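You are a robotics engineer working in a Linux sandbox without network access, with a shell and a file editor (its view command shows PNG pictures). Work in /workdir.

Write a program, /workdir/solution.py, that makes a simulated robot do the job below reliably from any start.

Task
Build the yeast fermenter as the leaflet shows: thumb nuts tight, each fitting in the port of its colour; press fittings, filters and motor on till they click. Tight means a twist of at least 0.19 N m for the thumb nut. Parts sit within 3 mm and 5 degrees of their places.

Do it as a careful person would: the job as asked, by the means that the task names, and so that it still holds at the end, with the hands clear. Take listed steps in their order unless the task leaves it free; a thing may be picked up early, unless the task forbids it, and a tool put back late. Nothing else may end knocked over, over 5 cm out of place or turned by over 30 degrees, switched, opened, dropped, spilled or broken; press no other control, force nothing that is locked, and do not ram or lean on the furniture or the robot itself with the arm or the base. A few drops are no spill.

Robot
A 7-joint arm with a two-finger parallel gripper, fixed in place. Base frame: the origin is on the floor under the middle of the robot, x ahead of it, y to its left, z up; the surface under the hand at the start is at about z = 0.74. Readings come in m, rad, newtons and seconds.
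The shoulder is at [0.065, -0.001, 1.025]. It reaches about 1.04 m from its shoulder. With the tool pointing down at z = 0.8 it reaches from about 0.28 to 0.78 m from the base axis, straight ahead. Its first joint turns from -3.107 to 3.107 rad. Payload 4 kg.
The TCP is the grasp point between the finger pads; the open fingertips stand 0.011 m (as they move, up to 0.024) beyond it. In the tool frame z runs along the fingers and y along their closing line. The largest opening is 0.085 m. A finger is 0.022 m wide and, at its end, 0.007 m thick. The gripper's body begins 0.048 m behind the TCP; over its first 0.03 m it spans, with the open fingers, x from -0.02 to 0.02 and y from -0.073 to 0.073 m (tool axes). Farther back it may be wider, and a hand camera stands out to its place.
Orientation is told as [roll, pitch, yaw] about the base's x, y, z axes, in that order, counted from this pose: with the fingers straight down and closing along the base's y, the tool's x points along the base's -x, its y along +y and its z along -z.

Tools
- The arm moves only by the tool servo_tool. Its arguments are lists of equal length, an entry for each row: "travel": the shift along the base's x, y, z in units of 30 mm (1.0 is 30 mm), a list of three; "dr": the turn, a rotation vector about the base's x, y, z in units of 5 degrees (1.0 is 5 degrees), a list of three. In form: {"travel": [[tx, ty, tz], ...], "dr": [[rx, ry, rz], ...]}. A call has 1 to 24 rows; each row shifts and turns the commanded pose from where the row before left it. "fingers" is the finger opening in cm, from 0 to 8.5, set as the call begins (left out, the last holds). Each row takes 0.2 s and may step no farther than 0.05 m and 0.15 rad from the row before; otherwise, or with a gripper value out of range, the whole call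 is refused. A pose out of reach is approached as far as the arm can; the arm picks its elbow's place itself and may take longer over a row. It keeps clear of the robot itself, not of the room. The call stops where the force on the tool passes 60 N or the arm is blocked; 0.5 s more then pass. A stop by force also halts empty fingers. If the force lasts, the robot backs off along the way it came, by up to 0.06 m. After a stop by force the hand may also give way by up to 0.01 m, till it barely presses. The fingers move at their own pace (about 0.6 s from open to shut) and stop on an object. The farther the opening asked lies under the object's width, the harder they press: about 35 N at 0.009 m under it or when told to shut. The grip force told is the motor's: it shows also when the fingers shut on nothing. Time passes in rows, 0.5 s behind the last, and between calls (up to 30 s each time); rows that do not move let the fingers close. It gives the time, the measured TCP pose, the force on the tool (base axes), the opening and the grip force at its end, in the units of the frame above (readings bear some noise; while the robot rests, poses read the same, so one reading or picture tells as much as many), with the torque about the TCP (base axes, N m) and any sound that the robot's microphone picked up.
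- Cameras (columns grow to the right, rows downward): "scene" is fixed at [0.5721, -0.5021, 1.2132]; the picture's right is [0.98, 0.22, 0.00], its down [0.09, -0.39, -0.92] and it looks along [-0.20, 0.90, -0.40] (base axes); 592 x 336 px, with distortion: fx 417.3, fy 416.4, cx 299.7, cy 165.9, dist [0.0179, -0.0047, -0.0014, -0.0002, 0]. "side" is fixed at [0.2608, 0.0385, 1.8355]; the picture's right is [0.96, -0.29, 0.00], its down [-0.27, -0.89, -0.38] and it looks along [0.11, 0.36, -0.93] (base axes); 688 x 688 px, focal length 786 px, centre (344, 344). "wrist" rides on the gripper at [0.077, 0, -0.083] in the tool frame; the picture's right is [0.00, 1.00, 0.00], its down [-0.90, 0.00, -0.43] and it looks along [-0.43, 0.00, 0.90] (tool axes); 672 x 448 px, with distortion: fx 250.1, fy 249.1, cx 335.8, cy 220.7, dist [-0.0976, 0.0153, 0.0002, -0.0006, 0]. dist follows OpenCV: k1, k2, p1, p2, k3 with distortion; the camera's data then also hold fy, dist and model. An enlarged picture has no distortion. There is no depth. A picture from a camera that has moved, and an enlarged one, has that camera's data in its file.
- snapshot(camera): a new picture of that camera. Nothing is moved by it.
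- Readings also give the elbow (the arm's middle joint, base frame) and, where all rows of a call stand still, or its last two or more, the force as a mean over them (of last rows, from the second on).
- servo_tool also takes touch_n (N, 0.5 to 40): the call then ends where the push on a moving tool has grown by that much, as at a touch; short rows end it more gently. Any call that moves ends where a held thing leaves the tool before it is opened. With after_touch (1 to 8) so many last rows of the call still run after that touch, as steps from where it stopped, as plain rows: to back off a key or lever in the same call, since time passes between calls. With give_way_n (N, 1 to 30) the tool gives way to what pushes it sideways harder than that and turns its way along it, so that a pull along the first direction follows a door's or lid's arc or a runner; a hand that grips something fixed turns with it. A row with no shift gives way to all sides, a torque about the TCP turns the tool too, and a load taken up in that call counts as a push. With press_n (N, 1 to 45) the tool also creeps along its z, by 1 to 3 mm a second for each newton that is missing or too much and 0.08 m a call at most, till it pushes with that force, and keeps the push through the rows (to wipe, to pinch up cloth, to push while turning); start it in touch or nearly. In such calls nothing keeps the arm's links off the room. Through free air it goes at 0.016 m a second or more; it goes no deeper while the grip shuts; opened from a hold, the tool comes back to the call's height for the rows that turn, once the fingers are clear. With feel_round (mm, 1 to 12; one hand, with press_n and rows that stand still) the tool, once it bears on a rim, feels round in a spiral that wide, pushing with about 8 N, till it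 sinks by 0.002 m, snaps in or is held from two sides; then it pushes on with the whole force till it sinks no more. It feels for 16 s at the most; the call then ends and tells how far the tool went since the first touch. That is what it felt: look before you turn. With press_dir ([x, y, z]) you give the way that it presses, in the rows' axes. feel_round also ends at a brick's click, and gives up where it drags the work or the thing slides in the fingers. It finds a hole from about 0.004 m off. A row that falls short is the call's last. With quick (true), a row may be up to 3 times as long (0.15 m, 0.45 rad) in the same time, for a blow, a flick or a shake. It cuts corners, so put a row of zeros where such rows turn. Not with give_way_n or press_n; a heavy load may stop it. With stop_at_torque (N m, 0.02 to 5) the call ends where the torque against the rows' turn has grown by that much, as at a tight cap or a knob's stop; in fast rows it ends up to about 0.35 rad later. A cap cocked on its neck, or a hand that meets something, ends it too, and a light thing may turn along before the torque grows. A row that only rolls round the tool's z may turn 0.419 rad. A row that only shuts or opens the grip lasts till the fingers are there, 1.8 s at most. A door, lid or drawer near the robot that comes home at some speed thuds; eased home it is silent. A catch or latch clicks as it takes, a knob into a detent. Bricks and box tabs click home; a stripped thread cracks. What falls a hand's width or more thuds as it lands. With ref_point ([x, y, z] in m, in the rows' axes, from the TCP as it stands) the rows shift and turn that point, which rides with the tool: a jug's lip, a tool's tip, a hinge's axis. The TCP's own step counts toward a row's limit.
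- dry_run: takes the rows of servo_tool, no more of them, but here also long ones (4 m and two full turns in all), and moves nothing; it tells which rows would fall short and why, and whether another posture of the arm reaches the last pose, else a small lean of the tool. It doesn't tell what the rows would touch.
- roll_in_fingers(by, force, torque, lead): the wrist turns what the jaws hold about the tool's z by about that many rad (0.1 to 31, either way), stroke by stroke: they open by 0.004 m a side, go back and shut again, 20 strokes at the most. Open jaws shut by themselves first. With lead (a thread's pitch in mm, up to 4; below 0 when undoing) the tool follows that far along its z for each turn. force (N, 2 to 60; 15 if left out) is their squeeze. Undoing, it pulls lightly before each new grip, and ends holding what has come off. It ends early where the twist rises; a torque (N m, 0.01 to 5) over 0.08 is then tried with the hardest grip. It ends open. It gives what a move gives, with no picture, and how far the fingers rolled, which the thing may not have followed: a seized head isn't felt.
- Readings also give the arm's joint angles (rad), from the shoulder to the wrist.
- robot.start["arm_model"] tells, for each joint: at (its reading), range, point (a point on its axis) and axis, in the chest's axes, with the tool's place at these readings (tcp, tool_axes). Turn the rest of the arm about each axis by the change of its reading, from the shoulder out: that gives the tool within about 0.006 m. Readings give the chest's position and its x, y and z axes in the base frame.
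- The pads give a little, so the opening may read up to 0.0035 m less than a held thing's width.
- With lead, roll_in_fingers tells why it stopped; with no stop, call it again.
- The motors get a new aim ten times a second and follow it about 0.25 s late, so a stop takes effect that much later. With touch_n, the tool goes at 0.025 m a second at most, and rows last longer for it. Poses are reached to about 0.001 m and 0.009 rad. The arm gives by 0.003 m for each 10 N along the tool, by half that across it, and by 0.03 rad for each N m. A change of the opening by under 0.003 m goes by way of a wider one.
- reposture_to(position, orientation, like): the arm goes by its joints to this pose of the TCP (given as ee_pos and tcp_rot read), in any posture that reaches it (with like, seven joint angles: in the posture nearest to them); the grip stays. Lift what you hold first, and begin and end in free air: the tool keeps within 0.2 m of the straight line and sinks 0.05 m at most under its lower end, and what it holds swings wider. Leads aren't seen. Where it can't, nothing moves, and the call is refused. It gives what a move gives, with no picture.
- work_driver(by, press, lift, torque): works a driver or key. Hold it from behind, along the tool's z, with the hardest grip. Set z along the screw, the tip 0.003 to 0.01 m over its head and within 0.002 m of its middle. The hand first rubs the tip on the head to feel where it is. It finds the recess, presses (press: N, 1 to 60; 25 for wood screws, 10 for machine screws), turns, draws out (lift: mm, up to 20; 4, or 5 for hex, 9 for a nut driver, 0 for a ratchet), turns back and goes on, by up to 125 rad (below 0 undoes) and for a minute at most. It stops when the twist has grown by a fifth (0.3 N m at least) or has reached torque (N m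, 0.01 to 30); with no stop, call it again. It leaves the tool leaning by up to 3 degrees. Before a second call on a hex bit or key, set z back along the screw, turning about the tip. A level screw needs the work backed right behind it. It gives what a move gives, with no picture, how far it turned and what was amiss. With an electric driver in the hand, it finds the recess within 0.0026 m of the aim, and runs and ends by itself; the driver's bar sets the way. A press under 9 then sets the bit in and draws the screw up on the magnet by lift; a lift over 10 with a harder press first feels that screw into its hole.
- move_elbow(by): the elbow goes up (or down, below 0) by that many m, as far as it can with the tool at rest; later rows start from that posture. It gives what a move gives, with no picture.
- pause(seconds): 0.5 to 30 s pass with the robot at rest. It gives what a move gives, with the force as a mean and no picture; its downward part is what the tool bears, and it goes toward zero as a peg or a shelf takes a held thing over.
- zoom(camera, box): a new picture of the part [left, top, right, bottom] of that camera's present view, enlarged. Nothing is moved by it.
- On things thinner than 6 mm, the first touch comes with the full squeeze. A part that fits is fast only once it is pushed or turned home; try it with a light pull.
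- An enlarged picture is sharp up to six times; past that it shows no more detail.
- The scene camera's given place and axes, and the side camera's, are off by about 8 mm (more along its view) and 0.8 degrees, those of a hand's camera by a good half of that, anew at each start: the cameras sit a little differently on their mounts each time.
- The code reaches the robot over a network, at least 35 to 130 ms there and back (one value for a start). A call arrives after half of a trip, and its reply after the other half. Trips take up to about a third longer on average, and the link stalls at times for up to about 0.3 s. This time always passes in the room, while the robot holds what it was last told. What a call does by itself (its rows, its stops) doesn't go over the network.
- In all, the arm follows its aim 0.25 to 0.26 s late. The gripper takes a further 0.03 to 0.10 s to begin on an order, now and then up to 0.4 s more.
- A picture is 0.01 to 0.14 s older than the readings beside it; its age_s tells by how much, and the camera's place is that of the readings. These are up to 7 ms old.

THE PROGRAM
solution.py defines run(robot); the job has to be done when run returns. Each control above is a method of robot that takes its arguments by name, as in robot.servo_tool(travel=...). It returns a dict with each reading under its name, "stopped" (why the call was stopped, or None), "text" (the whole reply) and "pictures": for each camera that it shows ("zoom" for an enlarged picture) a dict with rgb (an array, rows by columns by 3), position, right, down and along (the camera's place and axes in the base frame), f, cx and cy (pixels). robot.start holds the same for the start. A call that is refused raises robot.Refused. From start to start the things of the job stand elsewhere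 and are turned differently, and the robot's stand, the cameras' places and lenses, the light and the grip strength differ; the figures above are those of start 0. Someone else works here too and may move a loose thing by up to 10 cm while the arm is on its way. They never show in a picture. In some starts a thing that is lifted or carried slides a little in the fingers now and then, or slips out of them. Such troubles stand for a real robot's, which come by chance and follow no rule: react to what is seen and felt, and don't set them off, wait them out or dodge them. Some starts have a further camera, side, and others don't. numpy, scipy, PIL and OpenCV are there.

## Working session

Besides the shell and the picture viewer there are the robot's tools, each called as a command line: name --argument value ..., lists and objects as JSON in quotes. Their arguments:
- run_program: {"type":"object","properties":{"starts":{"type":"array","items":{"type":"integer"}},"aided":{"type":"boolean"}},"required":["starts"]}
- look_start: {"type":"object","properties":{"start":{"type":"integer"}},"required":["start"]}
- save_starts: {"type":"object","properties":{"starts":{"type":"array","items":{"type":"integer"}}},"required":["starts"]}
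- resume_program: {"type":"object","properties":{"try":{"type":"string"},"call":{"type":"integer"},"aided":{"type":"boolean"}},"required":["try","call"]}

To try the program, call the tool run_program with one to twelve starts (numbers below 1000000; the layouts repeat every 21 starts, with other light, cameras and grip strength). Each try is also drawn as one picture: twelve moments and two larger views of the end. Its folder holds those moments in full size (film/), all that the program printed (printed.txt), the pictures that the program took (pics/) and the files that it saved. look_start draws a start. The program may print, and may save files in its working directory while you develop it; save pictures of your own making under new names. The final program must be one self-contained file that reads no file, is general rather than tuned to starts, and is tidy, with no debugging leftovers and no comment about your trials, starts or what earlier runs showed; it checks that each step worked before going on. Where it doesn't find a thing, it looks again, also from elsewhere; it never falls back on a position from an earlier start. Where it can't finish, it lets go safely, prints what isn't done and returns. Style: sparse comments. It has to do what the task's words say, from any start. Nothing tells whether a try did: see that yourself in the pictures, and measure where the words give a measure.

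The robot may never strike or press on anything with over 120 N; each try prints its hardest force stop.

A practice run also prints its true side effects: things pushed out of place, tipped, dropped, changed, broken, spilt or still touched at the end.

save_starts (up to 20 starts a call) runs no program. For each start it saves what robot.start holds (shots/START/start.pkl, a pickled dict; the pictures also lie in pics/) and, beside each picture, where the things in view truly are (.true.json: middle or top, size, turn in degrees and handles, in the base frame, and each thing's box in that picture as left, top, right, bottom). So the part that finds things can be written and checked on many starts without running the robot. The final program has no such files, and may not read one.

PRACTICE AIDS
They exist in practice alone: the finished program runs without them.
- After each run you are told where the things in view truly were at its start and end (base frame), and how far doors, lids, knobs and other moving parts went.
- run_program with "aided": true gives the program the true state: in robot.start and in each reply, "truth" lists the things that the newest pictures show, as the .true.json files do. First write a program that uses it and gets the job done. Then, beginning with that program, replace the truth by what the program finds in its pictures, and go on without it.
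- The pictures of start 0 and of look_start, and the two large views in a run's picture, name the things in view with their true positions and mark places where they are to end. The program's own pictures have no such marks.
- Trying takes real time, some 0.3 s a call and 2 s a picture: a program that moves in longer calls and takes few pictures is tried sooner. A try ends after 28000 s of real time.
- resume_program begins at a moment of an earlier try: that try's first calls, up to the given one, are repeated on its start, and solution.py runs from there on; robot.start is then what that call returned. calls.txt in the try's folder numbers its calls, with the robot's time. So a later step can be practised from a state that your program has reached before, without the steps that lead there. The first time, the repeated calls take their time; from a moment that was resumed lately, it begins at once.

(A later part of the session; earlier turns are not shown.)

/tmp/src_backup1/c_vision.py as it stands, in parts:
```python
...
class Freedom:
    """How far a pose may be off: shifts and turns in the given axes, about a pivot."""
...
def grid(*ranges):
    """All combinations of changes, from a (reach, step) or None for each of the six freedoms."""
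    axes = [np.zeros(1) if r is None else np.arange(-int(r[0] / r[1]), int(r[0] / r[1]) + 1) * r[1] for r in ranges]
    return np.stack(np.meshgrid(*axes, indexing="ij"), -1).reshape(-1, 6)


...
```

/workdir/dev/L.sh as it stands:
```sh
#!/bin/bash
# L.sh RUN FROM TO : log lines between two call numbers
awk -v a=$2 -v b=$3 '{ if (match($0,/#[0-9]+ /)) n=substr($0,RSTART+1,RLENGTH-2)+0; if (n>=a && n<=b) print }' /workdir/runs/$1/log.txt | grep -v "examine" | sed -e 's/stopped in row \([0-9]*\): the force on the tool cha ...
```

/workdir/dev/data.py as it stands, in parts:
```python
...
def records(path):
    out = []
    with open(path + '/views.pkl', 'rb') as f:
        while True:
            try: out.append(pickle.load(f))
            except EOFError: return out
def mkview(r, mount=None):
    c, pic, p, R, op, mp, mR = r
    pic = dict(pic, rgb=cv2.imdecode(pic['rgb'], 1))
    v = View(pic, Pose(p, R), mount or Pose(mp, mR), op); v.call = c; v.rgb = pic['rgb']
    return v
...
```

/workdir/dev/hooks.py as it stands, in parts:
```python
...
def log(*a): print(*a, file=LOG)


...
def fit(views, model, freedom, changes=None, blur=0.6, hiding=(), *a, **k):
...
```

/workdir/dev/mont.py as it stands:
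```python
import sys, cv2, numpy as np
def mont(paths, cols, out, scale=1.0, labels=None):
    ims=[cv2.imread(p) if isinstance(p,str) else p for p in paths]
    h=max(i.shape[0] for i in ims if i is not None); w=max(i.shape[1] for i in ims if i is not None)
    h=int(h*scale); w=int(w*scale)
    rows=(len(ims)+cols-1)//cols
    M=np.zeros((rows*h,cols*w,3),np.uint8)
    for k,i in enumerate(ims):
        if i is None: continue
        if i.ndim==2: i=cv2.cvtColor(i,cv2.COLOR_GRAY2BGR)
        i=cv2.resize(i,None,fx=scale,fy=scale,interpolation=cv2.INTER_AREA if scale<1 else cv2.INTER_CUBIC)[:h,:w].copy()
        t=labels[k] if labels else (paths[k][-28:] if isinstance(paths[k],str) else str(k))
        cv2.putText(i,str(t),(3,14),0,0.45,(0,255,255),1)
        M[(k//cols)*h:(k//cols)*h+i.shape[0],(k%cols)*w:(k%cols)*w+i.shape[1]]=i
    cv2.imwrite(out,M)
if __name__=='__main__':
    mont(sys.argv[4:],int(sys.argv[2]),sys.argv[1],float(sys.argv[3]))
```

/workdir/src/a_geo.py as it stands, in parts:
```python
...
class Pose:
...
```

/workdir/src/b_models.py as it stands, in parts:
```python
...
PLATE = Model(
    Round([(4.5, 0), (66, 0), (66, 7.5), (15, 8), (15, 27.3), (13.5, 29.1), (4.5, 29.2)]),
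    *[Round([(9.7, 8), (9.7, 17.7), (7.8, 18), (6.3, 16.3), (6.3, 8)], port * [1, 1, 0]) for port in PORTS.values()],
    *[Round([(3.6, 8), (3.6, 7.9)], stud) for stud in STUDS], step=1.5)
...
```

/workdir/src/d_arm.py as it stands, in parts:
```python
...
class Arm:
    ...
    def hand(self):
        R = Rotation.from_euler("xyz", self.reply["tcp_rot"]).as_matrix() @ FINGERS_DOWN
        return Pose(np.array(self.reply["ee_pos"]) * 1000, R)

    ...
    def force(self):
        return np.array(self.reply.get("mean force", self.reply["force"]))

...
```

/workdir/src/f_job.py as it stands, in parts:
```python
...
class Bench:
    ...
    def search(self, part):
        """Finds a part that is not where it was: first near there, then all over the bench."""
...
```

```bash
cd /workdir && cat > dev/slides.py <<'E'
import sys,re,glob,numpy as np
for d in sorted(glob.glob(f'/workdir/runs/{sys.argv[1]}_*')):
    for l in open(d+'/log.txt'):
        m=re.match(r'\s+fit@(\d+) measure_held (\w+) ([\d.]+) at=\[.*?\] d=\[(.*?)\] r=\[(.*?)\](.*)',l)
        if m:
            dd=np.array(m[4].split(),float); r=np.array(m[5].split(),float)
            e=re.search(r'err=\[(.*?)\] ttilt=(\d+)',m[6]); ee=np.array(e[1].split(),float) if e else np.zeros(3)
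            if abs(dd).max()>2.6 or abs(r).max()>2.5 or abs(ee[:2]).max()>1.7 or abs(ee[2])>2.8 or float(m[3])<0.45: print(d.split('_')[-1],m[1],m[2],m[3],'d',dd.round(1),'r',r.round(1),'err',ee.round(1),e and e[2])
E
python3 dev/slides.py 018 | head -50
```

```text
start1 56 SHAFT 0.79 d [ 2.8  0.3 -6.5] r [-0.1 -1.3  0. ] err [-0.9 -0.2 -7.1] 1
start1 293 PLUG 0.94 d [ 3.  -0.1 -2. ] r [ 0.  -2.6 -0. ] err [0. 0. 0.] None
start11 130 GLASS 0.70 d [-1.   1.9 -3.1] r [ 0.8  0.2 -0.5] err [ 0.2 -0.1 -0.6] 1
start11 145 CAGE 0.54 d [ 0.8 -1.6 -5. ] r [-1.2 -0.2 -0.1] err [-0.8 -1.6 -4.2] 1
start11 152 CAGE 0.59 d [-0.8 -1.6  3.1] r [-0.6  0.3  0.1] err [-0.2 -0.7 -0.5] 0
start11 203 PLATE 0.49 d [ 0.3  0.2 -0.2] r [-0.1 -1.   0.4] err [ 1.1 -1.8  0.2] 1
start11 232 PLATE 0.49 d [-0.  -0.  -0.4] r [0.  1.5 0.5] err [ 0.6 -2.   0.9] 0
start11 388 PLUG 0.88 d [ 2.7  0.2 -1.7] r [ 0.  -1.9 -0. ] err [0. 0. 0.] None
start11 401 CONDENSER 0.69 d [-2.4 -0.4  3.4] r [-0.5  2.3  0. ] err [0.5 0.8 3.2] 0
start11 414 SPARGER 0.68 d [-4.1 -0.8 -2.2] r [-0.2  2.   0. ] err [-0.2  1.3 -2.8] 1
start11 418 SPARGER 0.64 d [-5.4 -0.6  0.6] r [-0.2  2.   0. ] err [-1.4  4.6 -2. ] 3
start11 422 SPARGER 0.77 d [12.   0.1  3.4] r [ 0.1 -5.4 -0.1] err [-0.3  0.6  1. ] 5
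start5 321 PLATE 0.57 d [-0.1  0.  -0.4] r [0.  1.6 0.3] err [-0.2 -1.9  0.6] 0
start7 84 SPACER 0.72 d [-0.3  0.1 -0.6] r [-0.   2.5 -0. ] err [ 0.4  0.2 -1. ] 1
start7 233 PLATE 0.51 d [-0.3  0.  -0.2] r [ 0.   2.  -0.2] err [-1.8 -0.8  0.6] 1
start7 370 THIN_PROBE 0.67 d [ 3.8 -0.7  0.4] r [-0.4 -2.  -0. ] err [-0.7  0.9  0.1] 0
start7 411 PLUG 0.85 d [ 3.3  0.1 -2.5] r [ 0.  -2.7  0. ] err [0. 0. 0.] None
start7 424 CONDENSER 0.72 d [-2.2  0.1  3.6] r [-0.1  2.2 -0. ] err [ 0.5 -0.7  3.7] 0
start9 123 GLASS 0.67 d [-2.6 -1.1 -0.6] r [-0.1 -0.1  3.3] err [ 0.   0.  -0.5] 0
start9 138 CAGE 0.64 d [-2.9  1.4 -0.3] r [ 0.8  0.2 -1.4] err [-0.6 -0.3  0.3] 0
```

View /workdir/runs/018_start3/film.png

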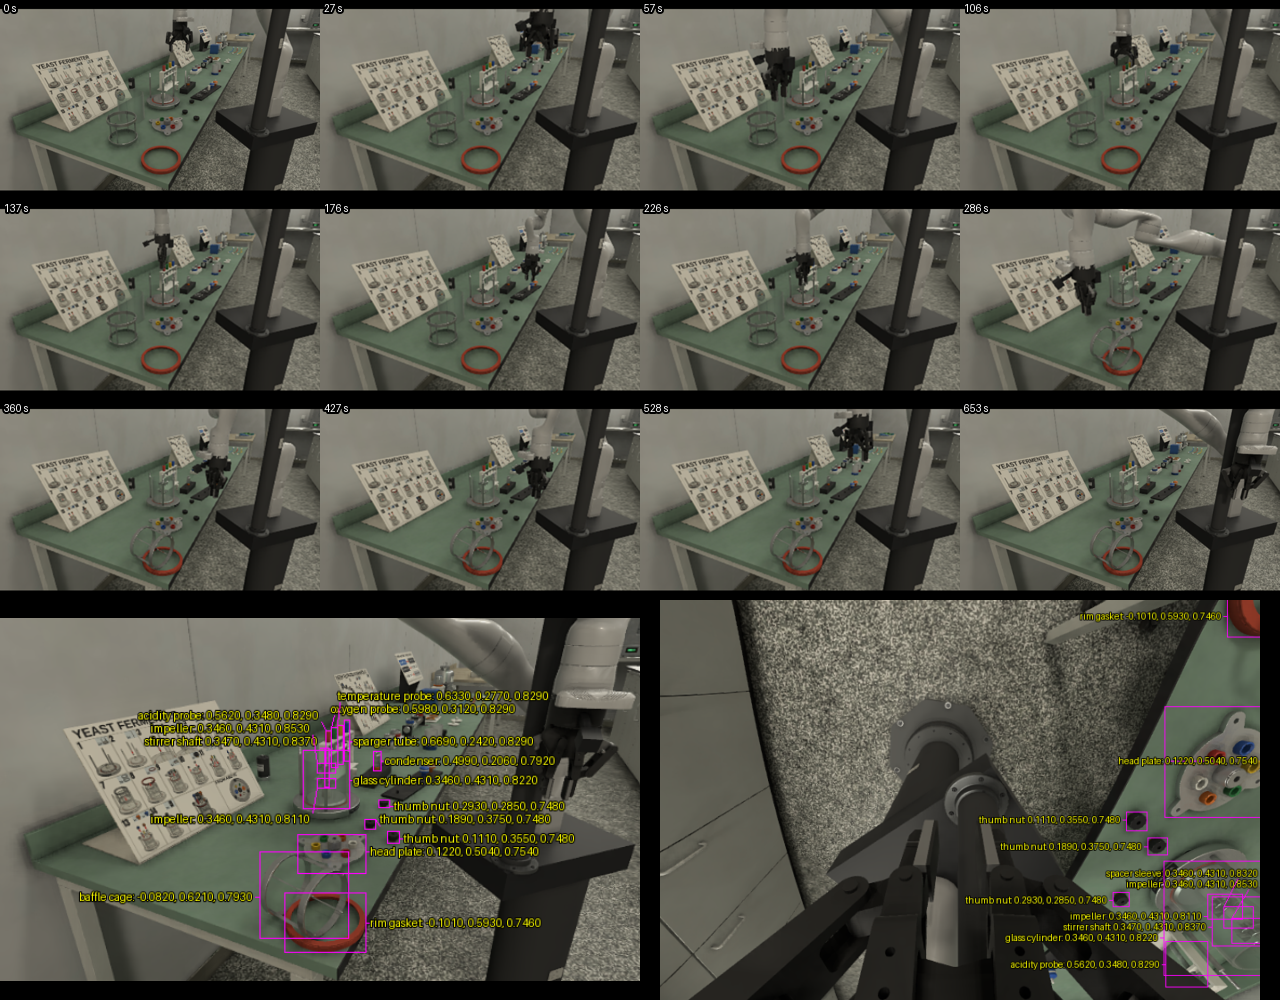

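```bash
cd /workdir && cat > dev/ins.py <<'E'
# ins.py RUN STEP : one line per insertion attempt, true offset of held part from true seat unknown -> shows hand xy, stop z
import sys,re,pickle,numpy as np
d=f'/workdir/runs/{sys.argv[1]}'; step=None; n=0
for l in open(d+'/log.txt'):
    if l.startswith('=='): step=' '.join(l.split()[2:])
    if step!=sys.argv[2]: continue
    if 'touch_n' in l or 'fit@' in l and 'examine' not in l or l.startswith((' insert',' choose','TROU')):
        l=re.sub(r' t=\S+| j3,7=\S+|stopped in row (\d+): the force.*|[{}\']|measure_| ttilt','',l.rstrip()).replace(', ',',')
        n+=1
        if n<=int(sys.argv[3]): print(re.sub(' +',' ',l)[:150])
E
python3 dev/ins.py 018_start9 "head plate" 26 | tail -17; echo; python3 dev/ins.py 018_start5 "gasket" 13;  echo; python3 dev/ins.py 018_start7 "head plate" 14; for s in 5 7 9 11 13 1; do grep -h "genexpr. BASE\|calibrate" runs/018_start$s/log.txt | sort -k4 -r | head -2 | cut -c1-120; done
```

```text
 fit@229 measure PLATE 0.82 at=[390.99 257.06 740. ] d=[ 0.2 -0.25 0. ] r=[0. 0. 0.05] err=[ 0.19 -0.47 0.6 ]=0
 choose head plate roll=-0.0 tilt=0 room=30.0 reach=168
 #231 servo12 touch_n: 8 p=[393.6,258.7,778.8] F=[-0.4,-1.1,-0.5] T=[-0.01,-0.05,0.03] w=39.5/0
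 choose roll=0.4 tilt=0 room=16.2 reach=200
 fit@235 held PLATE 0.48 at=[502.82 61.39 916.66] d=[-0.72 -0.01 0.17] r=[0.16 1.31 0.84] err=[-0.22 -1.57 1.52]=0
 #239 servo12 touch_n: 10 p=[503.3,61.9,942.6] F=[0.6,-0.7,-3.7] T=[0.03,-0.09,-0.01] w=27.5/42 
 fit@241 held PLATE 0.48 at=[498.9 60.66 912.59] d=[-0.37 0.05 -0.15] r=[0.18 1.69 0.85] err=[-0.18 -1.36 0.47]=0
 #244 servo12 touch_n: 10 p=[503.7,62.5,942.5] F=[0.6,-0.4,-2.1] T=[-0.12,0.07,-0.02] w=27.5/42 
 fit@246 held PLATE 0.46 at=[500.53 60.65 911.03] d=[-0.48 -0.04 0.05] r=[-0.02 1.19 0.34] err=[-0.49 -1.35 0.87]=0
 #248 servo12 touch_n: 10 p=[505.6,61.4,942.3] F=[0.2,-0.2,-1.6] T=[-0.08,0.06,-0.02] w=27.5/42 
 fit@250 held PLATE 0.48 at=[503.41 59.9 912.81] d=[-0.41 0.12 -0.01] r=[0.15 1.58 0.23] err=[-0.64 -1.25 0.67]=0
 #252 servo12 touch_n: 10 p=[505.2,62.9,942.3] F=[0.4,0.0,-2.1] T=[-0.17,0.12,-0.03] w=27.5/42 
 fit@254 held PLATE 0.47 at=[499.94 61.91 911.9 ] d=[-0.2 -0.02 0.28] r=[ 0.2 -0.55 0.18] err=[-0.65 -0.98 0.42]=0
 #257 servo12 touch_n: 10 p=[503.2,61.8,942.2] F=[-0.4,-0.6,-1.2] T=[0.07,-0.01,0.01] w=27.5/42 
 fit@259 held PLATE 0.47 at=[498.08 58.99 912.09] d=[ 0. 0.01 -0.18] r=[0.15 0.53 0.13] err=[-0.74 -0.94 0.79]=0
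 #262 servo12 touch_n: 10 p=[505.7,63.6,942.2] F=[-0.4,1.2,-3.8] T=[-0.03,-0.04,-0.01] w=27.5/42 
 fit@264 held PLATE 0.49 at=[501.01 61.76 911.7 ] d=[-0.13 0.01 0.14] r=[0.05 0.19 0.29] err=[-0.64 -1.26 1.26]=1

 choose gasket roll=-0.1 tilt=0 room=30.0 reach=223
 fit@137 measure GASKET 0.77 at=[395.36 331.5 740. ] d=[ 0.34 -0.51 0. ] r=[0. 0. 0.] err=[ 0.36 -0.5 0. ]=0
 choose gasket roll=-0.1 tilt=0 room=30.0 reach=223
 #139 servo12 touch_n: 8 p=[352.5,374.7,765.8] F=[-0.1,0.9,-0.4] T=[0.0,0.02,-0.01] w=27.9/0
 choose roll=0.1 tilt=0 room=17.5 reach=218
 fit@143 held GASKET 0.70 at=[500.06 -91.91 918.9 ] d=[0.92 0.22 0.86] r=[ 0.61 -0.67 -0.75] err=[ 0.09 -0.86 -0.1 ]=1
 #144 servo12 touch_n: 8 p=[500.5,-29.9,926.2] F=[-0.1,-0.1,0.1] T=[0.02,-0.01,-0.01] w=8.4/37
 #147 servo12 touch_n: 5 p=[502.0,-30.1,906.4] F=[-0.7,-0.1,1.3] T=[-0.01,0.06,0.01] w=8.4/37 
 fit@149 held GASKET 0.73 at=[502.31 -90.55 891.87] d=[-0.02 0.03 0.33] r=[ 0.8 0.17 -0. ] err=[ 0.29 -0.46 -0.13]=1
 #152 servo12 touch_n: 5 p=[500.9,-31.4,906.0] F=[-0.8,0.2,-0.2] T=[0.03,0.02,0.0] w=8.4/37 
 fit@154 held GASKET 0.73 at=[499.33 -90.54 890.14] d=[-0.02 0.03 0.19] r=[ 0.08 -0.09 0.03] err=[ 0.3 -0.55 0.14]=1
 #159 servo12 touch_n: 5 p=[502.3,-32.5,905.7] F=[-0.1,0.2,-0.2] T=[-0.03,0.0,-0.01] w=8.4/37 
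 fit@161 held GASKET 0.73 at=[502.14 -90.79 891.84] d=[0.1 0.11 1.39] r=[ 1.23 -0.86 -0.04] err=[ 0.2 -0.67 -0.16]=1

 choose head plate roll=-0.0 tilt=0 room=30.0 reach=82
 fit@153 measure PLATE 0.87 at=[ 368.04 -122.35 740. ] d=[-0.03 0.11 0. ] r=[ 0. 0. -0.01] err=[-0.39 0.46 0.6 ]=0
 choose head plate roll=-0.0 tilt=0 room=30.0 reach=82
 #155 servo12 touch_n: 8 p=[367.9,-122.5,775.2] F=[-0.7,0.2,-0.4] T=[-0.01,0.02,0.0] w=38.9/0
 choose roll=0.7 tilt=0 room=15.5 reach=198
 fit@159 held PLATE 0.50 at=[ 325.07 -380.53 920.43] d=[ 0.47 -0.05 -0.27] r=[-0.06 -1.01 0.35] err=[-0.66 -0.53 0.87]=0
 #162 servo12 touch_n: 10 p=[326.4,-381.2,939.3] F=[-0.7,0.9,-2.6] T=[-0.04,0.05,0.01] w=27.8/28 
 fit@164 held PLATE 0.51 at=[ 325.76 -381.01 911.54] d=[ 0.18 0.05 -0.29] r=[ 0. -0.34 0.36] err=[-1.11 -0.91 0.12]=0
 #166 servo12 touch_n: 10 p=[324.0,-381.9,939.3] F=[0.4,-0.2,-0.8] T=[0.11,0.07,0.02] w=27.8/28 
 fit@168 held PLATE 0.50 at=[ 325.29 -382.24 912.64] d=[ 0.02 -0.1 0.39] r=[-0.13 -0.66 -0.01] err=[-0.58 -1.34 1.1 ]=0
 #170 servo12 touch_n: 10 p=[326.6,-381.9,939.3] F=[-0.6,0.1,-1.2] T=[0.13,-0.01,0.03] w=27.8/29 
 fit@172 held PLATE 0.50 at=[ 326.98 -382.82 912.43] d=[ 0.32 -0.01 -0.22] r=[-0.09 -0.77 0.07] err=[-0.8 -0.77 -0.08]=0
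 #174 servo12 touch_n: 10 p=[323.9,-381.0,939.3] F=[-0.3,1.2,-2.3] T=[0.07,-0.06,-0.01] w=27.8/29 
 fit@176 held PLATE 0.50 at=[ 324.52 -381.41 912.84] d=[ 0.14 0. -0.09] r=[-0.08 -0.43 0.11] err=[-1.36 -1.38 0.39]=0
  fit@48 <genexpr> BASE 0.85 at=[500.15 -90.09 740.25] d=[-0.    0.07  0.25] r=[0.   0.   0.06] 
  fit@48 <genexpr> BASE 0.77 at=[500.15 -90.1  740.27] d=[-0.01  0.05  0.27] r=[0.   0.   0.03] 
  fit@50 <genexpr> BASE 0.84 at=[ 325.51 -381.8   739.61] d=[-0.08 -0.1  -0.39] r=[0.   0.   0.22] 
  fit@50 <genexpr> BASE 0.76 at=[ 325.5  -381.8   739.66] d=[-0.08 -0.1  -0.34] r=[0.   0.   0.19] 
  fit@56 <genexpr> BASE 0.82 at=[500.02  60.18 740.25] d=[ 0.26 -0.03  0.25] r=[0.   0.   0.04] 
  fit@56 <genexpr> BASE 0.75 at=[500.02  60.19 740.26] d=[ 0.26 -0.02  0.26] r=[0.   0.   0.02] 
  fit@70 <genexpr> BASE 0.82 at=[452.74 395.59 739.97] d=[ 0.14  0.06 -0.03] r=[ 0.    0.   -0.08] 
  fit@70 <genexpr> BASE 0.74 at=[452.73 395.58 740.  ] d=[0.13 0.05 0.  ] r=[ 0.    0.   -0.13] 
  fit@46 <genexpr> BASE 0.82 at=[417.21 431.34 740.06] d=[0.45 0.41 0.06] r=[0.   0.   0.07] 
  fit@46 <genexpr> BASE 0.74 at=[417.18 431.33 740.1 ] d=[0.42 0.4  0.1 ] r=[0.   0.   0.15] 
  fit@48 <genexpr> BASE 0.82 at=[500.2   60.27 740.24] d=[ 0.28 -0.27  0.24] r=[0.   0.   0.05] 
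  fit@48 <genexpr> BASE 0.74 at=[500.19  60.28 740.3 ] d=[ 0.28 -0.26  0.3 ] r=[0.   0.   0.07] 
```

```bash
cd /workdir && grep -h "GLASS\|insert\|CAGE" runs/018_start5/log.txt | grep -v examine | sed -n 5,22p | cut -c1-150; python3 - <<'E'
import pickle
T=pickle.load(open('/workdir/runs/018_start5/truths.pkl','rb'))
last=None
for k in sorted(T):
    s=[(t['name'][:5],t['centre'],t['tilt'],t['foot_top_z']) for t in T[k] if t['name'].split()[0] in('glass',)]
    if 100<k<260 and s and s!=last: print(k,s); last=s
E
cat > /tmp/t.py <<'E'
exec(open('/workdir/dev/data.py').read())
for s in (1,5,7,9,11,13):
  run=f'018_start{s}'
  F=pickle.load(open(f'runs/{run}/fits.pkl','rb')); R={r[0]:r for r in records(f'runs/{run}')}
  o=[]
  for f in [f for f in F if f['model']=='PLATE' and f['who']=='measure_held'][:12:3]:
        v=mkview(R[f['views'][0][0]]); pose=Pose(*f['pose'])
        p,sh=fit([v],PLATE,Freedom(pose,[1,1,1,.01,.02,.2]),grid((1,1),(1,1),None,None,None,(0.3,0.02)))
        o.append((round(f['share'],2),round(sh,2),round((np.degrees(p.yaw-v.hand.yaw)+30)%60-30,1),round(np.degrees(v.hand.yaw-p.yaw))%360,round(v.opening,1)))
  print(s,o)
E
python3 /tmp/t.py
```

```text
  fit@105 measure GLASS 0.59 at=[573.62  93.98 740.  ] d=[ 0.08 -0.39  0.  ] r=[0. 0. 0.] err=[ 0.62 -0.02  0.  ] ttilt=0
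  fit@111 measure_held GLASS 0.79 at=[499.54 -89.27 918.42] d=[ 0.15 -1.29 -0.51] r=[-0.45 -0.01 -0.1 ] err=[-0.49  0.19  0.42] ttilt=1
 insert -0.2 miss=[ 0.27 -0.76] lean=0.0
  fit@117 measure GLASS 0.75 at=[500.68 -90.9  762.4 ] d=[ 0.53 -0.82  0.1 ] r=[0. 0. 0.] err=[0.68 0.1  0.4 ] ttilt=0
  fit@118 measure GLASS 0.74 at=[500.72 -90.89 762.3 ] d=[ 0.56 -0.81  0.  ] r=[0. 0. 0.] err=[0.72 0.11 0.3 ] ttilt=0
  fit@120 measure CAGE 0.70 at=[578.6  269.12 740.  ] d=[0.17 0.36 0.  ] r=[0.  0.  1.1] err=[-0.4   0.12  0.  ] ttilt=0
  fit@120 measure CAGE 0.70 at=[578.6  269.12 740.  ] d=[0. 0. 0.] r=[0.   0.   0.24] err=[-0.4   0.12  0.  ] ttilt=0
  fit@126 measure_held CAGE 0.59 at=[502.14 -93.   916.68] d=[ 1.51  2.22 -0.94] r=[ 1.08 -0.09 -0.23] err=[-0.56  0.74 -0.33] ttilt=1
 insert 28.0 miss=[-0.25 -1.96] lean=0.3
  fit@134 measure CAGE 0.56 at=[499.67 -91.31 769.62] d=[-1.05 -0.41 -0.38] r=[-0.    0.   -1.19] err=[-0.33 -0.31 -0.38] ttilt=0
  fit@134 measure CAGE 0.54 at=[499.85 -91.28 769.81] d=[0.19 0.03 0.19] r=[ 0.    0.   -0.61] err=[-0.15 -0.28 -0.19] ttilt=0
  fit@135 measure GLASS 0.67 at=[500.48 -90.73 762.3 ] d=[-0.24  0.16  0.  ] r=[0. 0. 0.] err=[0.48 0.27 0.3 ] ttilt=0
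 insert -0.2 miss=[ 0.23 -1.44] lean=0.3
 insert 0.5 miss=[0.43 0.04] lean=0.3
 insert 6.4 miss=[-0.09 -0.19] lean=0.2
 insert 6.1 miss=[0.07 0.16] lean=0.2
 insert 5.7 miss=[-0.44  0.21] lean=0.3
 insert 0.4 miss=[-0.29 -0.2 ] lean=0.1
101 [('glass', [0.573, 0.094, 0.8], 0, [0.74, 0.86])]
108 [('glass', [0.573, 0.095, 0.8], 0, [0.74, 0.86])]
109 [('glass', [0.572, 0.095, 0.814], 1, [0.753, 0.876])]
110 [('glass', [0.5, -0.09, 0.978], 1, [0.917, 1.039])]
112 [('glass', [0.5, -0.089, 0.848], 1, [0.787, 0.909])]
113 [('glass', [0.5, -0.09, 0.833], 0, [0.772, 0.893])]
114 [('glass', [0.5, -0.091, 0.822], 0, [0.762, 0.882])]
147 [('glass', [0.5, -0.09, 0.822], 0, [0.762, 0.882])]
159 [('glass', [0.501, -0.091, 0.822], 0, [0.762, 0.882])]
168 [('glass', [0.501, -0.09, 0.822], 0, [0.762, 0.882])]
193 [('glass', [0.501, -0.089, 0.822], 0, [0.762, 0.882])]
197 [('glass', [0.501, -0.09, 0.822], 0, [0.762, 0.882])]
216 [('glass', [0.5, -0.091, 0.822], 0, [0.762, 0.882])]
228 [('glass', [0.501, -0.09, 0.822], 0, [0.762, 0.882])]
233 [('glass', [0.5, -0.09, 0.822], 0, [0.762, 0.882])]
238 [('glass', [0.501, -0.09, 0.822], 0, [0.762, 0.882])]
239 [('glass', [0.5, -0.09, 0.822], 0, [0.762, 0.882])]
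247 [('glass', [0.501, -0.09, 0.822], 0, [0.762, 0.882])]
1 [(0.8, 0.8, np.float64(0.3), 300, 28.9)]
5 [(0.48, 0.82, np.float64(6.7), 293, 27.6), (0.48, 0.82, np.float64(7.2), 293, 27.6), (0.52, 0.83, np.float64(7.4), 293, 27.6), (0.52, 0.81, np.float64(7.4), 293, 27.6)]
7 [(0.5, 0.78, np.float64(7.4), 293, 27.8), (0.5, 0.8, np.float64(7.5), 293, 27.8), (0.53, 0.83, np.float64(7.5), 292, 27.8), (0.55, 0.82, np.float64(7.5), 292, 27.8)]
9 [(0.48, 0.79, np.float64(6.8), 293, 27.5), (0.48, 0.8, np.float64(7.5), 292, 27.5), (0.49, 0.78, np.float64(7.6), 292, 27.5), (0.48, 0.78, np.float64(7.6), 292, 27.5)]
11 [(0.49, 0.8, np.float64(7.5), 293, 27.7), (0.51, 0.81, np.float64(7.5), 293, 27.7), (0.49, 0.82, np.float64(7.5), 293, 27.7), (0.49, 0.81, np.float64(7.5), 292, 27.7)]
13 [(0.79, 0.8, np.float64(0.2), 300, 28.7)]
```

```bash
cd /workdir && dev/L.sh 018_start5 142 160 170 | sed -e 's/ j3,7=[^ ]*//' -e 's/stopped in row \([0-9]*\).*/TOUCH \1/'; python3 - <<'E'
import pickle
T=pickle.load(open('/workdir/runs/018_start5/truths.pkl','rb'))
for k in sorted(T):
    if 142<k<240:
        g=[t for t in T[k] if 'gasket' in t['name']]; l=[t for t in T[k] if 'glass' in t['name']]
        if g and l and g[0]['foot_top_z'][0]<0.882: print(k,[round(1000*(a-b)) for a,b in zip(g[0]['centre'],l[0]['centre'])],g[0]['tilt'],g[0]['yaw']-l[0]['yaw'],end=' | ')
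E
```

```text
  #142 servo24  p=[500.7,-31.8,944.2] F=[-0.12,0.35,-0.35] T=[0.05,-0.01,-0.01] w=8.4/37  
  fit@143 measure_held GASKET 0.70 at=[500.06 -91.91 918.9 ] d=[0.92 0.22 0.86] r=[ 0.61 -0.67 -0.75] err=[ 0.09 -0.86 -0.1 ] ttilt=1
  #144 servo12 touch_n: 8 p=[500.5,-29.9,926.2] F=[-0.1,-0.1,0.1] T=[0.02,-0.01,-0.01] w=8.4/37  
  #145 servo3  p=[500.4,-30.2,910.8] F=[-0.08,0.19,-0.82] T=[0.02,-0.01,0.0] w=8.4/36  
  #146 servo3  p=[501.8,-31.2,909.8] F=[0.1,0.06,-0.24] T=[-0.01,0.02,-0.03] w=8.4/37  
  #147 servo12 touch_n: 5 p=[502.0,-30.1,906.4] F=[-0.7,-0.1,1.3] T=[-0.01,0.06,0.01] w=8.4/37 TOUCH6 
  #148 servo4  p=[502.8,-30.6,917.3] F=[-0.26,0.44,0.04] T=[0.0,0.01,0.0] w=8.4/36  
  fit@149 measure_held GASKET 0.73 at=[502.31 -90.55 891.87] d=[-0.02  0.03  0.33] r=[ 0.8   0.17 -0.  ] err=[ 0.29 -0.46 -0.13] ttilt=1
  #150 servo3  p=[502.7,-31.5,912.0] F=[0.05,0.22,-0.55] T=[0.02,-0.03,-0.01] w=8.4/37  
  #151 servo3  p=[501.5,-30.7,911.4] F=[-0.29,-0.11,-0.07] T=[0.02,0.04,0.01] w=8.4/37  
  #152 servo12 touch_n: 5 p=[500.9,-31.4,906.0] F=[-0.8,0.2,-0.2] T=[0.03,0.02,0.0] w=8.4/37 TOUCH7 
  #153 servo4  p=[499.7,-31.0,916.4] F=[-0.08,-0.15,-0.13] T=[0.02,-0.02,-0.01] w=8.4/36  
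  fit@154 measure_held GASKET 0.73 at=[499.33 -90.54 890.14] d=[-0.02  0.03  0.19] r=[ 0.08 -0.09  0.03] err=[ 0.3  -0.55  0.14] ttilt=1
  #155 servo3  p=[501.5,-30.7,910.5] F=[0.3,-0.05,-0.41] T=[0.02,0.0,0.01] w=8.4/37  
  #156 servo3  p=[501.4,-30.8,910.3] F=[0.08,0.01,-0.12] T=[0.01,-0.01,0.02] w=8.4/36  
  #157 servo3  p=[502.7,-30.4,911.3] F=[0.13,-0.02,-0.63] T=[0.01,0.01,-0.02] w=8.4/37  
  #158 servo3  p=[502.1,-31.3,911.1] F=[0.03,0.1,-0.24] T=[0.0,-0.02,-0.02] w=8.4/37  
  #159 servo12 touch_n: 5 p=[502.3,-32.5,905.7] F=[-0.1,0.2,-0.2] T=[-0.03,0.0,-0.01] w=8.4/37 TOUCH7 
  #160 servo4  p=[502.6,-31.1,916.7] F=[0.14,-0.01,-0.09] T=[0.03,0.01,0.03] w=8.4/36  
  fit@161 measure_held GASKET 0.73 at=[502.14 -90.79 891.84] d=[0.1  0.11 1.39] r=[ 1.23 -0.86 -0.04] err=[ 0.2  -0.67 -0.16] ttilt=1
147 [2, 1, 65] 1 -139.0 | 152 [1, 0, 64] 1 -140.0 | 159 [1, 0, 65] 1 -139.0 | 163 [0, 2, 65] 0 -139.0 | 168 [0, -1, 62] 1 -140.0 | 172 [0, 1, 65] 0 -139.0 | 176 [-3, 0, 65] 1 -139.0 | 189 [0, -1, 63] 1 -139.0 | 193 [-1, -1, 64] 1 -139.0 | 197 [1, 0, 64] 1 -138.0 | 201 [-1, 1, 65] 1 -139.0 | 206 [-2, -2, 66] 1 -138.0 | 211 [1, 1, 65] 0 -138.0 | 216 [-1, -1, 65] 1 -138.0 | 220 [1, 0, 64] 0 -138.0 | 228 [1, 0, 65] 1 -137.0 | 233 [2, 0, 65] 0 -137.0 | 238 [1, 0, 64] 1 -137.0 | 
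```

```bash
cd /workdir; ls; wc -l src/*.py dev/*.py; ls runs | tail -30
```

```text
dev
pics
runs
shots
solution.py
src
start0
    92 src/a_geo.py
   119 src/b_models.py
   246 src/c_vision.py
   219 src/d_arm.py
   135 src/e_search.py
   552 src/f_job.py
    47 dev/ba0.py
    16 dev/bias.py
     6 dev/build.py
    29 dev/data.py
     6 dev/ed.py
    32 dev/exp1.py
    20 dev/exp10.py
    39 dev/exp2.py
    34 dev/exp3.py
    26 dev/exp4.py
     2 dev/exp5.py
    22 dev/exp6.py
    23 dev/exp7.py
     2 dev/exp8.py
     2 dev/exp9.py
    36 dev/exp_base.py
   150 dev/hooks.py
    10 dev/ins.py
    36 dev/meas.py
     8 dev/meas2.py
    35 dev/meas3.py
    17 dev/mont.py
     8 dev/showlog.py
     8 dev/slides.py
     9 dev/slips.py
    28 dev/t1.py
    10 dev/tab.py
    46 dev/vis0.py
    11 dev/widths.py
  2081 total
011_start10
011_start11
011_start14
011_start15
011_start16
011_start19
011_start20
011_start3
011_start5
011_start7
011_start8
012_start0
012_start12
012_start2
012_start4
012_start6
012_start9
013_start2
014_start2
015_start2
016_start6
017_start6
018_start1
018_start11
018_start13
018_start14
018_start3
018_start5
018_start7
018_start9
```

```bash
cd /workdir; cat src/a_geo.py src/b_models.py
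```

```text
"""Builds the yeast fermenter of the leaflet. Lengths are in mm and angles in rad."""
from contextlib import suppress
from functools import lru_cache, partial
from typing import NamedTuple

import cv2
import numpy as np
from scipy.signal import fftconvolve
from scipy.spatial.transform import Rotation

BENCH = 740.0
UP = np.array([0.0, 0.0, 1.0])
FINGERS_DOWN = np.diag([-1.0, 1.0, -1.0])


class Trouble(Exception):
    """A step did not work."""


# ---------------------------------------------------------------- geometry

def spin(vector):
    return Rotation.from_rotvec(vector).as_matrix()


def turn(angle):
    return spin([0.0, 0.0, angle])


def twist(matrix):
    return Rotation.from_matrix(matrix).as_rotvec()


def wrap(angle):
    return (angle + np.pi) % (2 * np.pi) - np.pi


def unit(vector):
    return vector / (np.linalg.norm(vector, axis=-1, keepdims=True) + 1e-12)


def polar(radius, angle, z=0.0):
    return np.stack(np.broadcast_arrays(radius * np.cos(angle), radius * np.sin(angle), z), -1)


def bearing(vector):
    return np.arctan2(vector[1], vector[0])


def gap(a, b):
    return float(np.hypot(a[0] - b[0], a[1] - b[1]))


class Pose:
    def __init__(self, p=(0.0, 0.0, 0.0), R=None):
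        self.p = np.array(p, float)
        self.R = np.eye(3) if R is None else R

    def __matmul__(self, other):
        return Pose(self(other.p), self.R @ other.R)

    def __call__(self, points):
        points = np.asarray(points, float)
        return (points.reshape(-1, 3) @ self.R.T + self.p).reshape(points.shape)

    def inv(self):
        return Pose(-self.R.T @ self.p, self.R.T)

    def shifted(self, by):
        return Pose(self.p + by, self.R)

    def raised(self, by):
        return self.shifted(by * UP)

    def turned(self, vector, about):
        R = spin(vector)
        return Pose(R @ (self.p - about) + about, R @ self.R)

    @property
    def yaw(self):
        return bearing(self.R[:, 1]) - np.pi / 2

    @property
    def lean(self):
        return float(np.arccos(np.clip(self.R[2, 2], -1, 1)))


def hand_axes(yaw, tilt=0.0):
    """Closing line level; a positive tilt points the fingers toward the camera's side."""
    return turn(yaw) @ spin([0.0, tilt, 0.0]) @ FINGERS_DOWN


# ---------------------------------------------------------------- shapes of the parts

class Round:
    """A solid of revolution, from the (radius, height) corners of its section."""
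    CELL = 0.2

    def __init__(self, corners, at=(0.0, 0.0, 0.0), clear=False):
        self.corners, self.at = np.array(corners, float), np.array(at, float)
        self.low = self.corners[:, 1].min()
        cells = (self.corners - [0, self.low]) / self.CELL + [0, 2]
        solid = np.zeros((int(cells[:, 1].max()) + 4, int(cells[:, 0].max()) + 4), np.uint8)
        if not clear:
            cv2.fillPoly(solid, [np.round(cells).astype(np.int32)], 1)
        self.solid = cv2.erode(solid, np.ones((4, 4), np.uint8), anchor=(1, 1)) > 0

    def holds(self, points):
        q = points - self.at
        row = np.clip((q[..., 2] - self.low) / self.CELL + 2.5, 0, self.solid.shape[0] - 1)
        col = np.minimum(np.hypot(q[..., 0], q[..., 1]) / self.CELL + 0.5, self.solid.shape[1] - 1)
        return self.solid[row.astype(int), col.astype(int)]

    def edges(self, eye, step):
        eye = eye - self.at
        for (r, z), (r2, z2) in zip(self.corners, np.roll(self.corners, -1, 0)):
            if r > 0:
                count = int(np.clip(2 * np.pi * r / step, 16, 150))
                around = np.arange(count) * 2 * np.pi / count
                yield polar(r, around, z) + self.at, polar(1.0, around + np.pi / 2)
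            if min(r, r2) > 0 and abs(z2 - z) > 2:
                cosine = (r + (r2 - r) / (z2 - z) * (eye[2] - z)) / (np.hypot(*eye[:2]) + 1e-9)
                for side in (-1, 1) if abs(cosine) < 1 else ():
                    angle = bearing(eye) + side * np.arccos(cosine)
                    yield straight(polar(r, angle, z) + self.at, polar(r2, angle, z2) + self.at, step)


def straight(a, b, step):
    count = int(np.ceil(np.linalg.norm(b - a) / step))
    points = a + np.outer((np.arange(count) + 0.5) / count, b - a)
    return points, np.tile(unit(b - a), (count, 1))


class Model:
    """Round solids and loose straight edges; z = 0 is the underside."""

    def __init__(self, *rounds, lines=(), step=1.0):
        self.rounds, self.lines, self.step = rounds, lines, step
        self.height = max([r.corners[:, 1].max() + r.at[2] for r in rounds] + [a[2] for a, _ in lines])
        self.radius = max([r.corners[:, 0].max() + np.hypot(*r.at[:2]) for r in rounds]
                          + [np.hypot(*b[:2]) for _, b in lines])
        self.posts = [(np.zeros(3), self.radius, lines[0][0][2])] if lines else []
        for shape in rounds:
            steps = shape.corners[[not ((shape.corners >= c).all(1) & (shape.corners != c).any(1)).any() for c in shape.corners]]
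            self.posts += [(shape.at, r, z) for r, z in steps]

    def holds(self, points):
        return np.any([r.holds(points) for r in self.rounds], 0)

    def edges(self, eye):
        found = [edge for r in self.rounds for edge in r.edges(eye, self.step)]
        found += [straight(a, b, self.step) for a, b in self.lines]
        points, tangents = (np.concatenate(part) for part in zip(*found))
        seen = ~self.holds(sight_lines(points, eye)).any(1)
        return points[seen], tangents[seen]


def sight_lines(points, eye):
    return points[:, None] + unit(eye - points)[:, None] * np.geomspace(0.6, 130, 44)[:, None]


def solid(*corners, at=(0.0, 0.0, 0.0)):
    return Round([(0, corners[0][1]), *corners, (0, corners[-1][1])], at)


def fins(count, inner, outer, thickness, z):
    return [(turn(a) @ [inner, y, z], turn(a) @ [outer, y, z])
            for a in np.arange(count) * 2 * np.pi / count for y in (-thickness / 2, thickness / 2)]


def head(z):
    return [(9.1, z), (9.1, z + 33), (8.2, z + 34)]


def nipple(z):
    return [(4, z), (4, z + 7), (2.5, z + 10)]


STUDS = polar(77.0, np.radians([90, 205, 335]))
COLOURS = ("orange", "green", "yellow", "blue", "red", "white")
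PORTS = dict(zip(COLOURS, polar(40.0, np.radians(60 * np.arange(6)), 18.0)))

BASE = Model(
    solid((90, 5), (90, 21), (89, 22), (60.5, 22.2), (55.3, 22.4), (55.3, 25), (51, 30)),
    Round([(11, 30), (11, 57.5), (6.7, 57.5), (4.2, 55), (4.2, 30)]),
    *[solid((4, 22), (4, 144), (3, 144), (3, 160), (2.2, 161), at=stud) for stud in STUDS], step=2.0)
PLATE = Model(
    Round([(4.5, 0), (66, 0), (66, 7.5), (15, 8), (15, 27.3), (13.5, 29.1), (4.5, 29.2)]),
    *[Round([(9.7, 8), (9.7, 17.7), (7.8, 18), (6.3, 16.3), (6.3, 8)], port * [1, 1, 0]) for port in PORTS.values()],
    *[Round([(3.6, 8), (3.6, 7.9)], stud) for stud in STUDS], step=1.5)
SHAFT = Model(solid((2.5, 0), (4, 2), (4, 28), (7, 28), (7, 34), (4, 34), (4, 131), (2.3, 135)), step=1.5)
IMPELLER = Model(
    Round([(4.2, 1.3), (5.6, 0), (8.7, 0), (8.7, 6), (17.7, 6), (17.7, 8), (8.7, 8), (8.7, 14), (5.6, 14), (4.2, 12.7)]),
    lines=fins(6, 11.5, 24, 1.5, 14))
SPACER = Model(Round([(4.2, 0), (8, 0), (8, 28), (5.6, 28), (4.2, 26.6)]))
GLASS = Model(Round([(55.8, 0), (60, 0), (60, 120), (55.8, 120)], clear=True), step=2.5)
CAGE = Model(*[Round([(51.5, z), (54.5, z), (54.5, z + 10), (51.5, z + 10)]) for z in (5.5, 85.5)],
             lines=fins(4, 47, 53.5, 2, 100) + [(polar(r, a, 100), polar(r, a)) for a in np.arange(4) * np.pi / 2 for r in (47, 53)],
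             step=2.5)
GASKET = Model(Round([(60.5, 0), (64.7, 0), (64.7, 12), (55.5, 12), (55.5, 9), (60.5, 9)]), step=2.5)
NUT = Model(Round([(3.2, 0), (6.5, 0), (6.5, 5.5), (12.7, 5.5), (12.7, 16.5), (3.2, 16.5)]))
PROBE = Model(solid((4, 0), (6, 3), (6, 100), *head(100)), step=1.5)
THIN_PROBE = Model(solid((1.5, 0), (2, 2), (2, 66), (6, 78), (6, 100), *head(100)), step=1.5)
SPARGER = Model(solid((5, 0), (5, 14), (3, 16), (3, 76), (6, 88), (6, 110), *head(110), *nipple(144)), step=1.5)
CONDENSER = Model(solid((4.5, 0), (6, 2), (6, 22), (9, 22), (9, 32), (11, 34), (11, 72), (8.8, 74.3), *nipple(74.3)))
PLUG = Model(solid((4.5, 0), (6, 2), (6, 22), (9.1, 22), (9.1, 43), (8.2, 44)))
FILTER = Model(solid((7.5, 0), (7.5, 13), (15, 14.5), (15, 19.5), (15, 24), (15, 28.7), (3, 31), (3, 37), (3.7, 38.5), (2.3, 43)))
MOTOR = Model(Round([(15.3, 0), (20, 0), (20, 14), (20, 73), (18, 75.5), (5.8, 75.5), (5.8, 81), (2.8, 81),
                     (2.8, 70), (0, 70), (0, 14), (15.3, 14)]))
```

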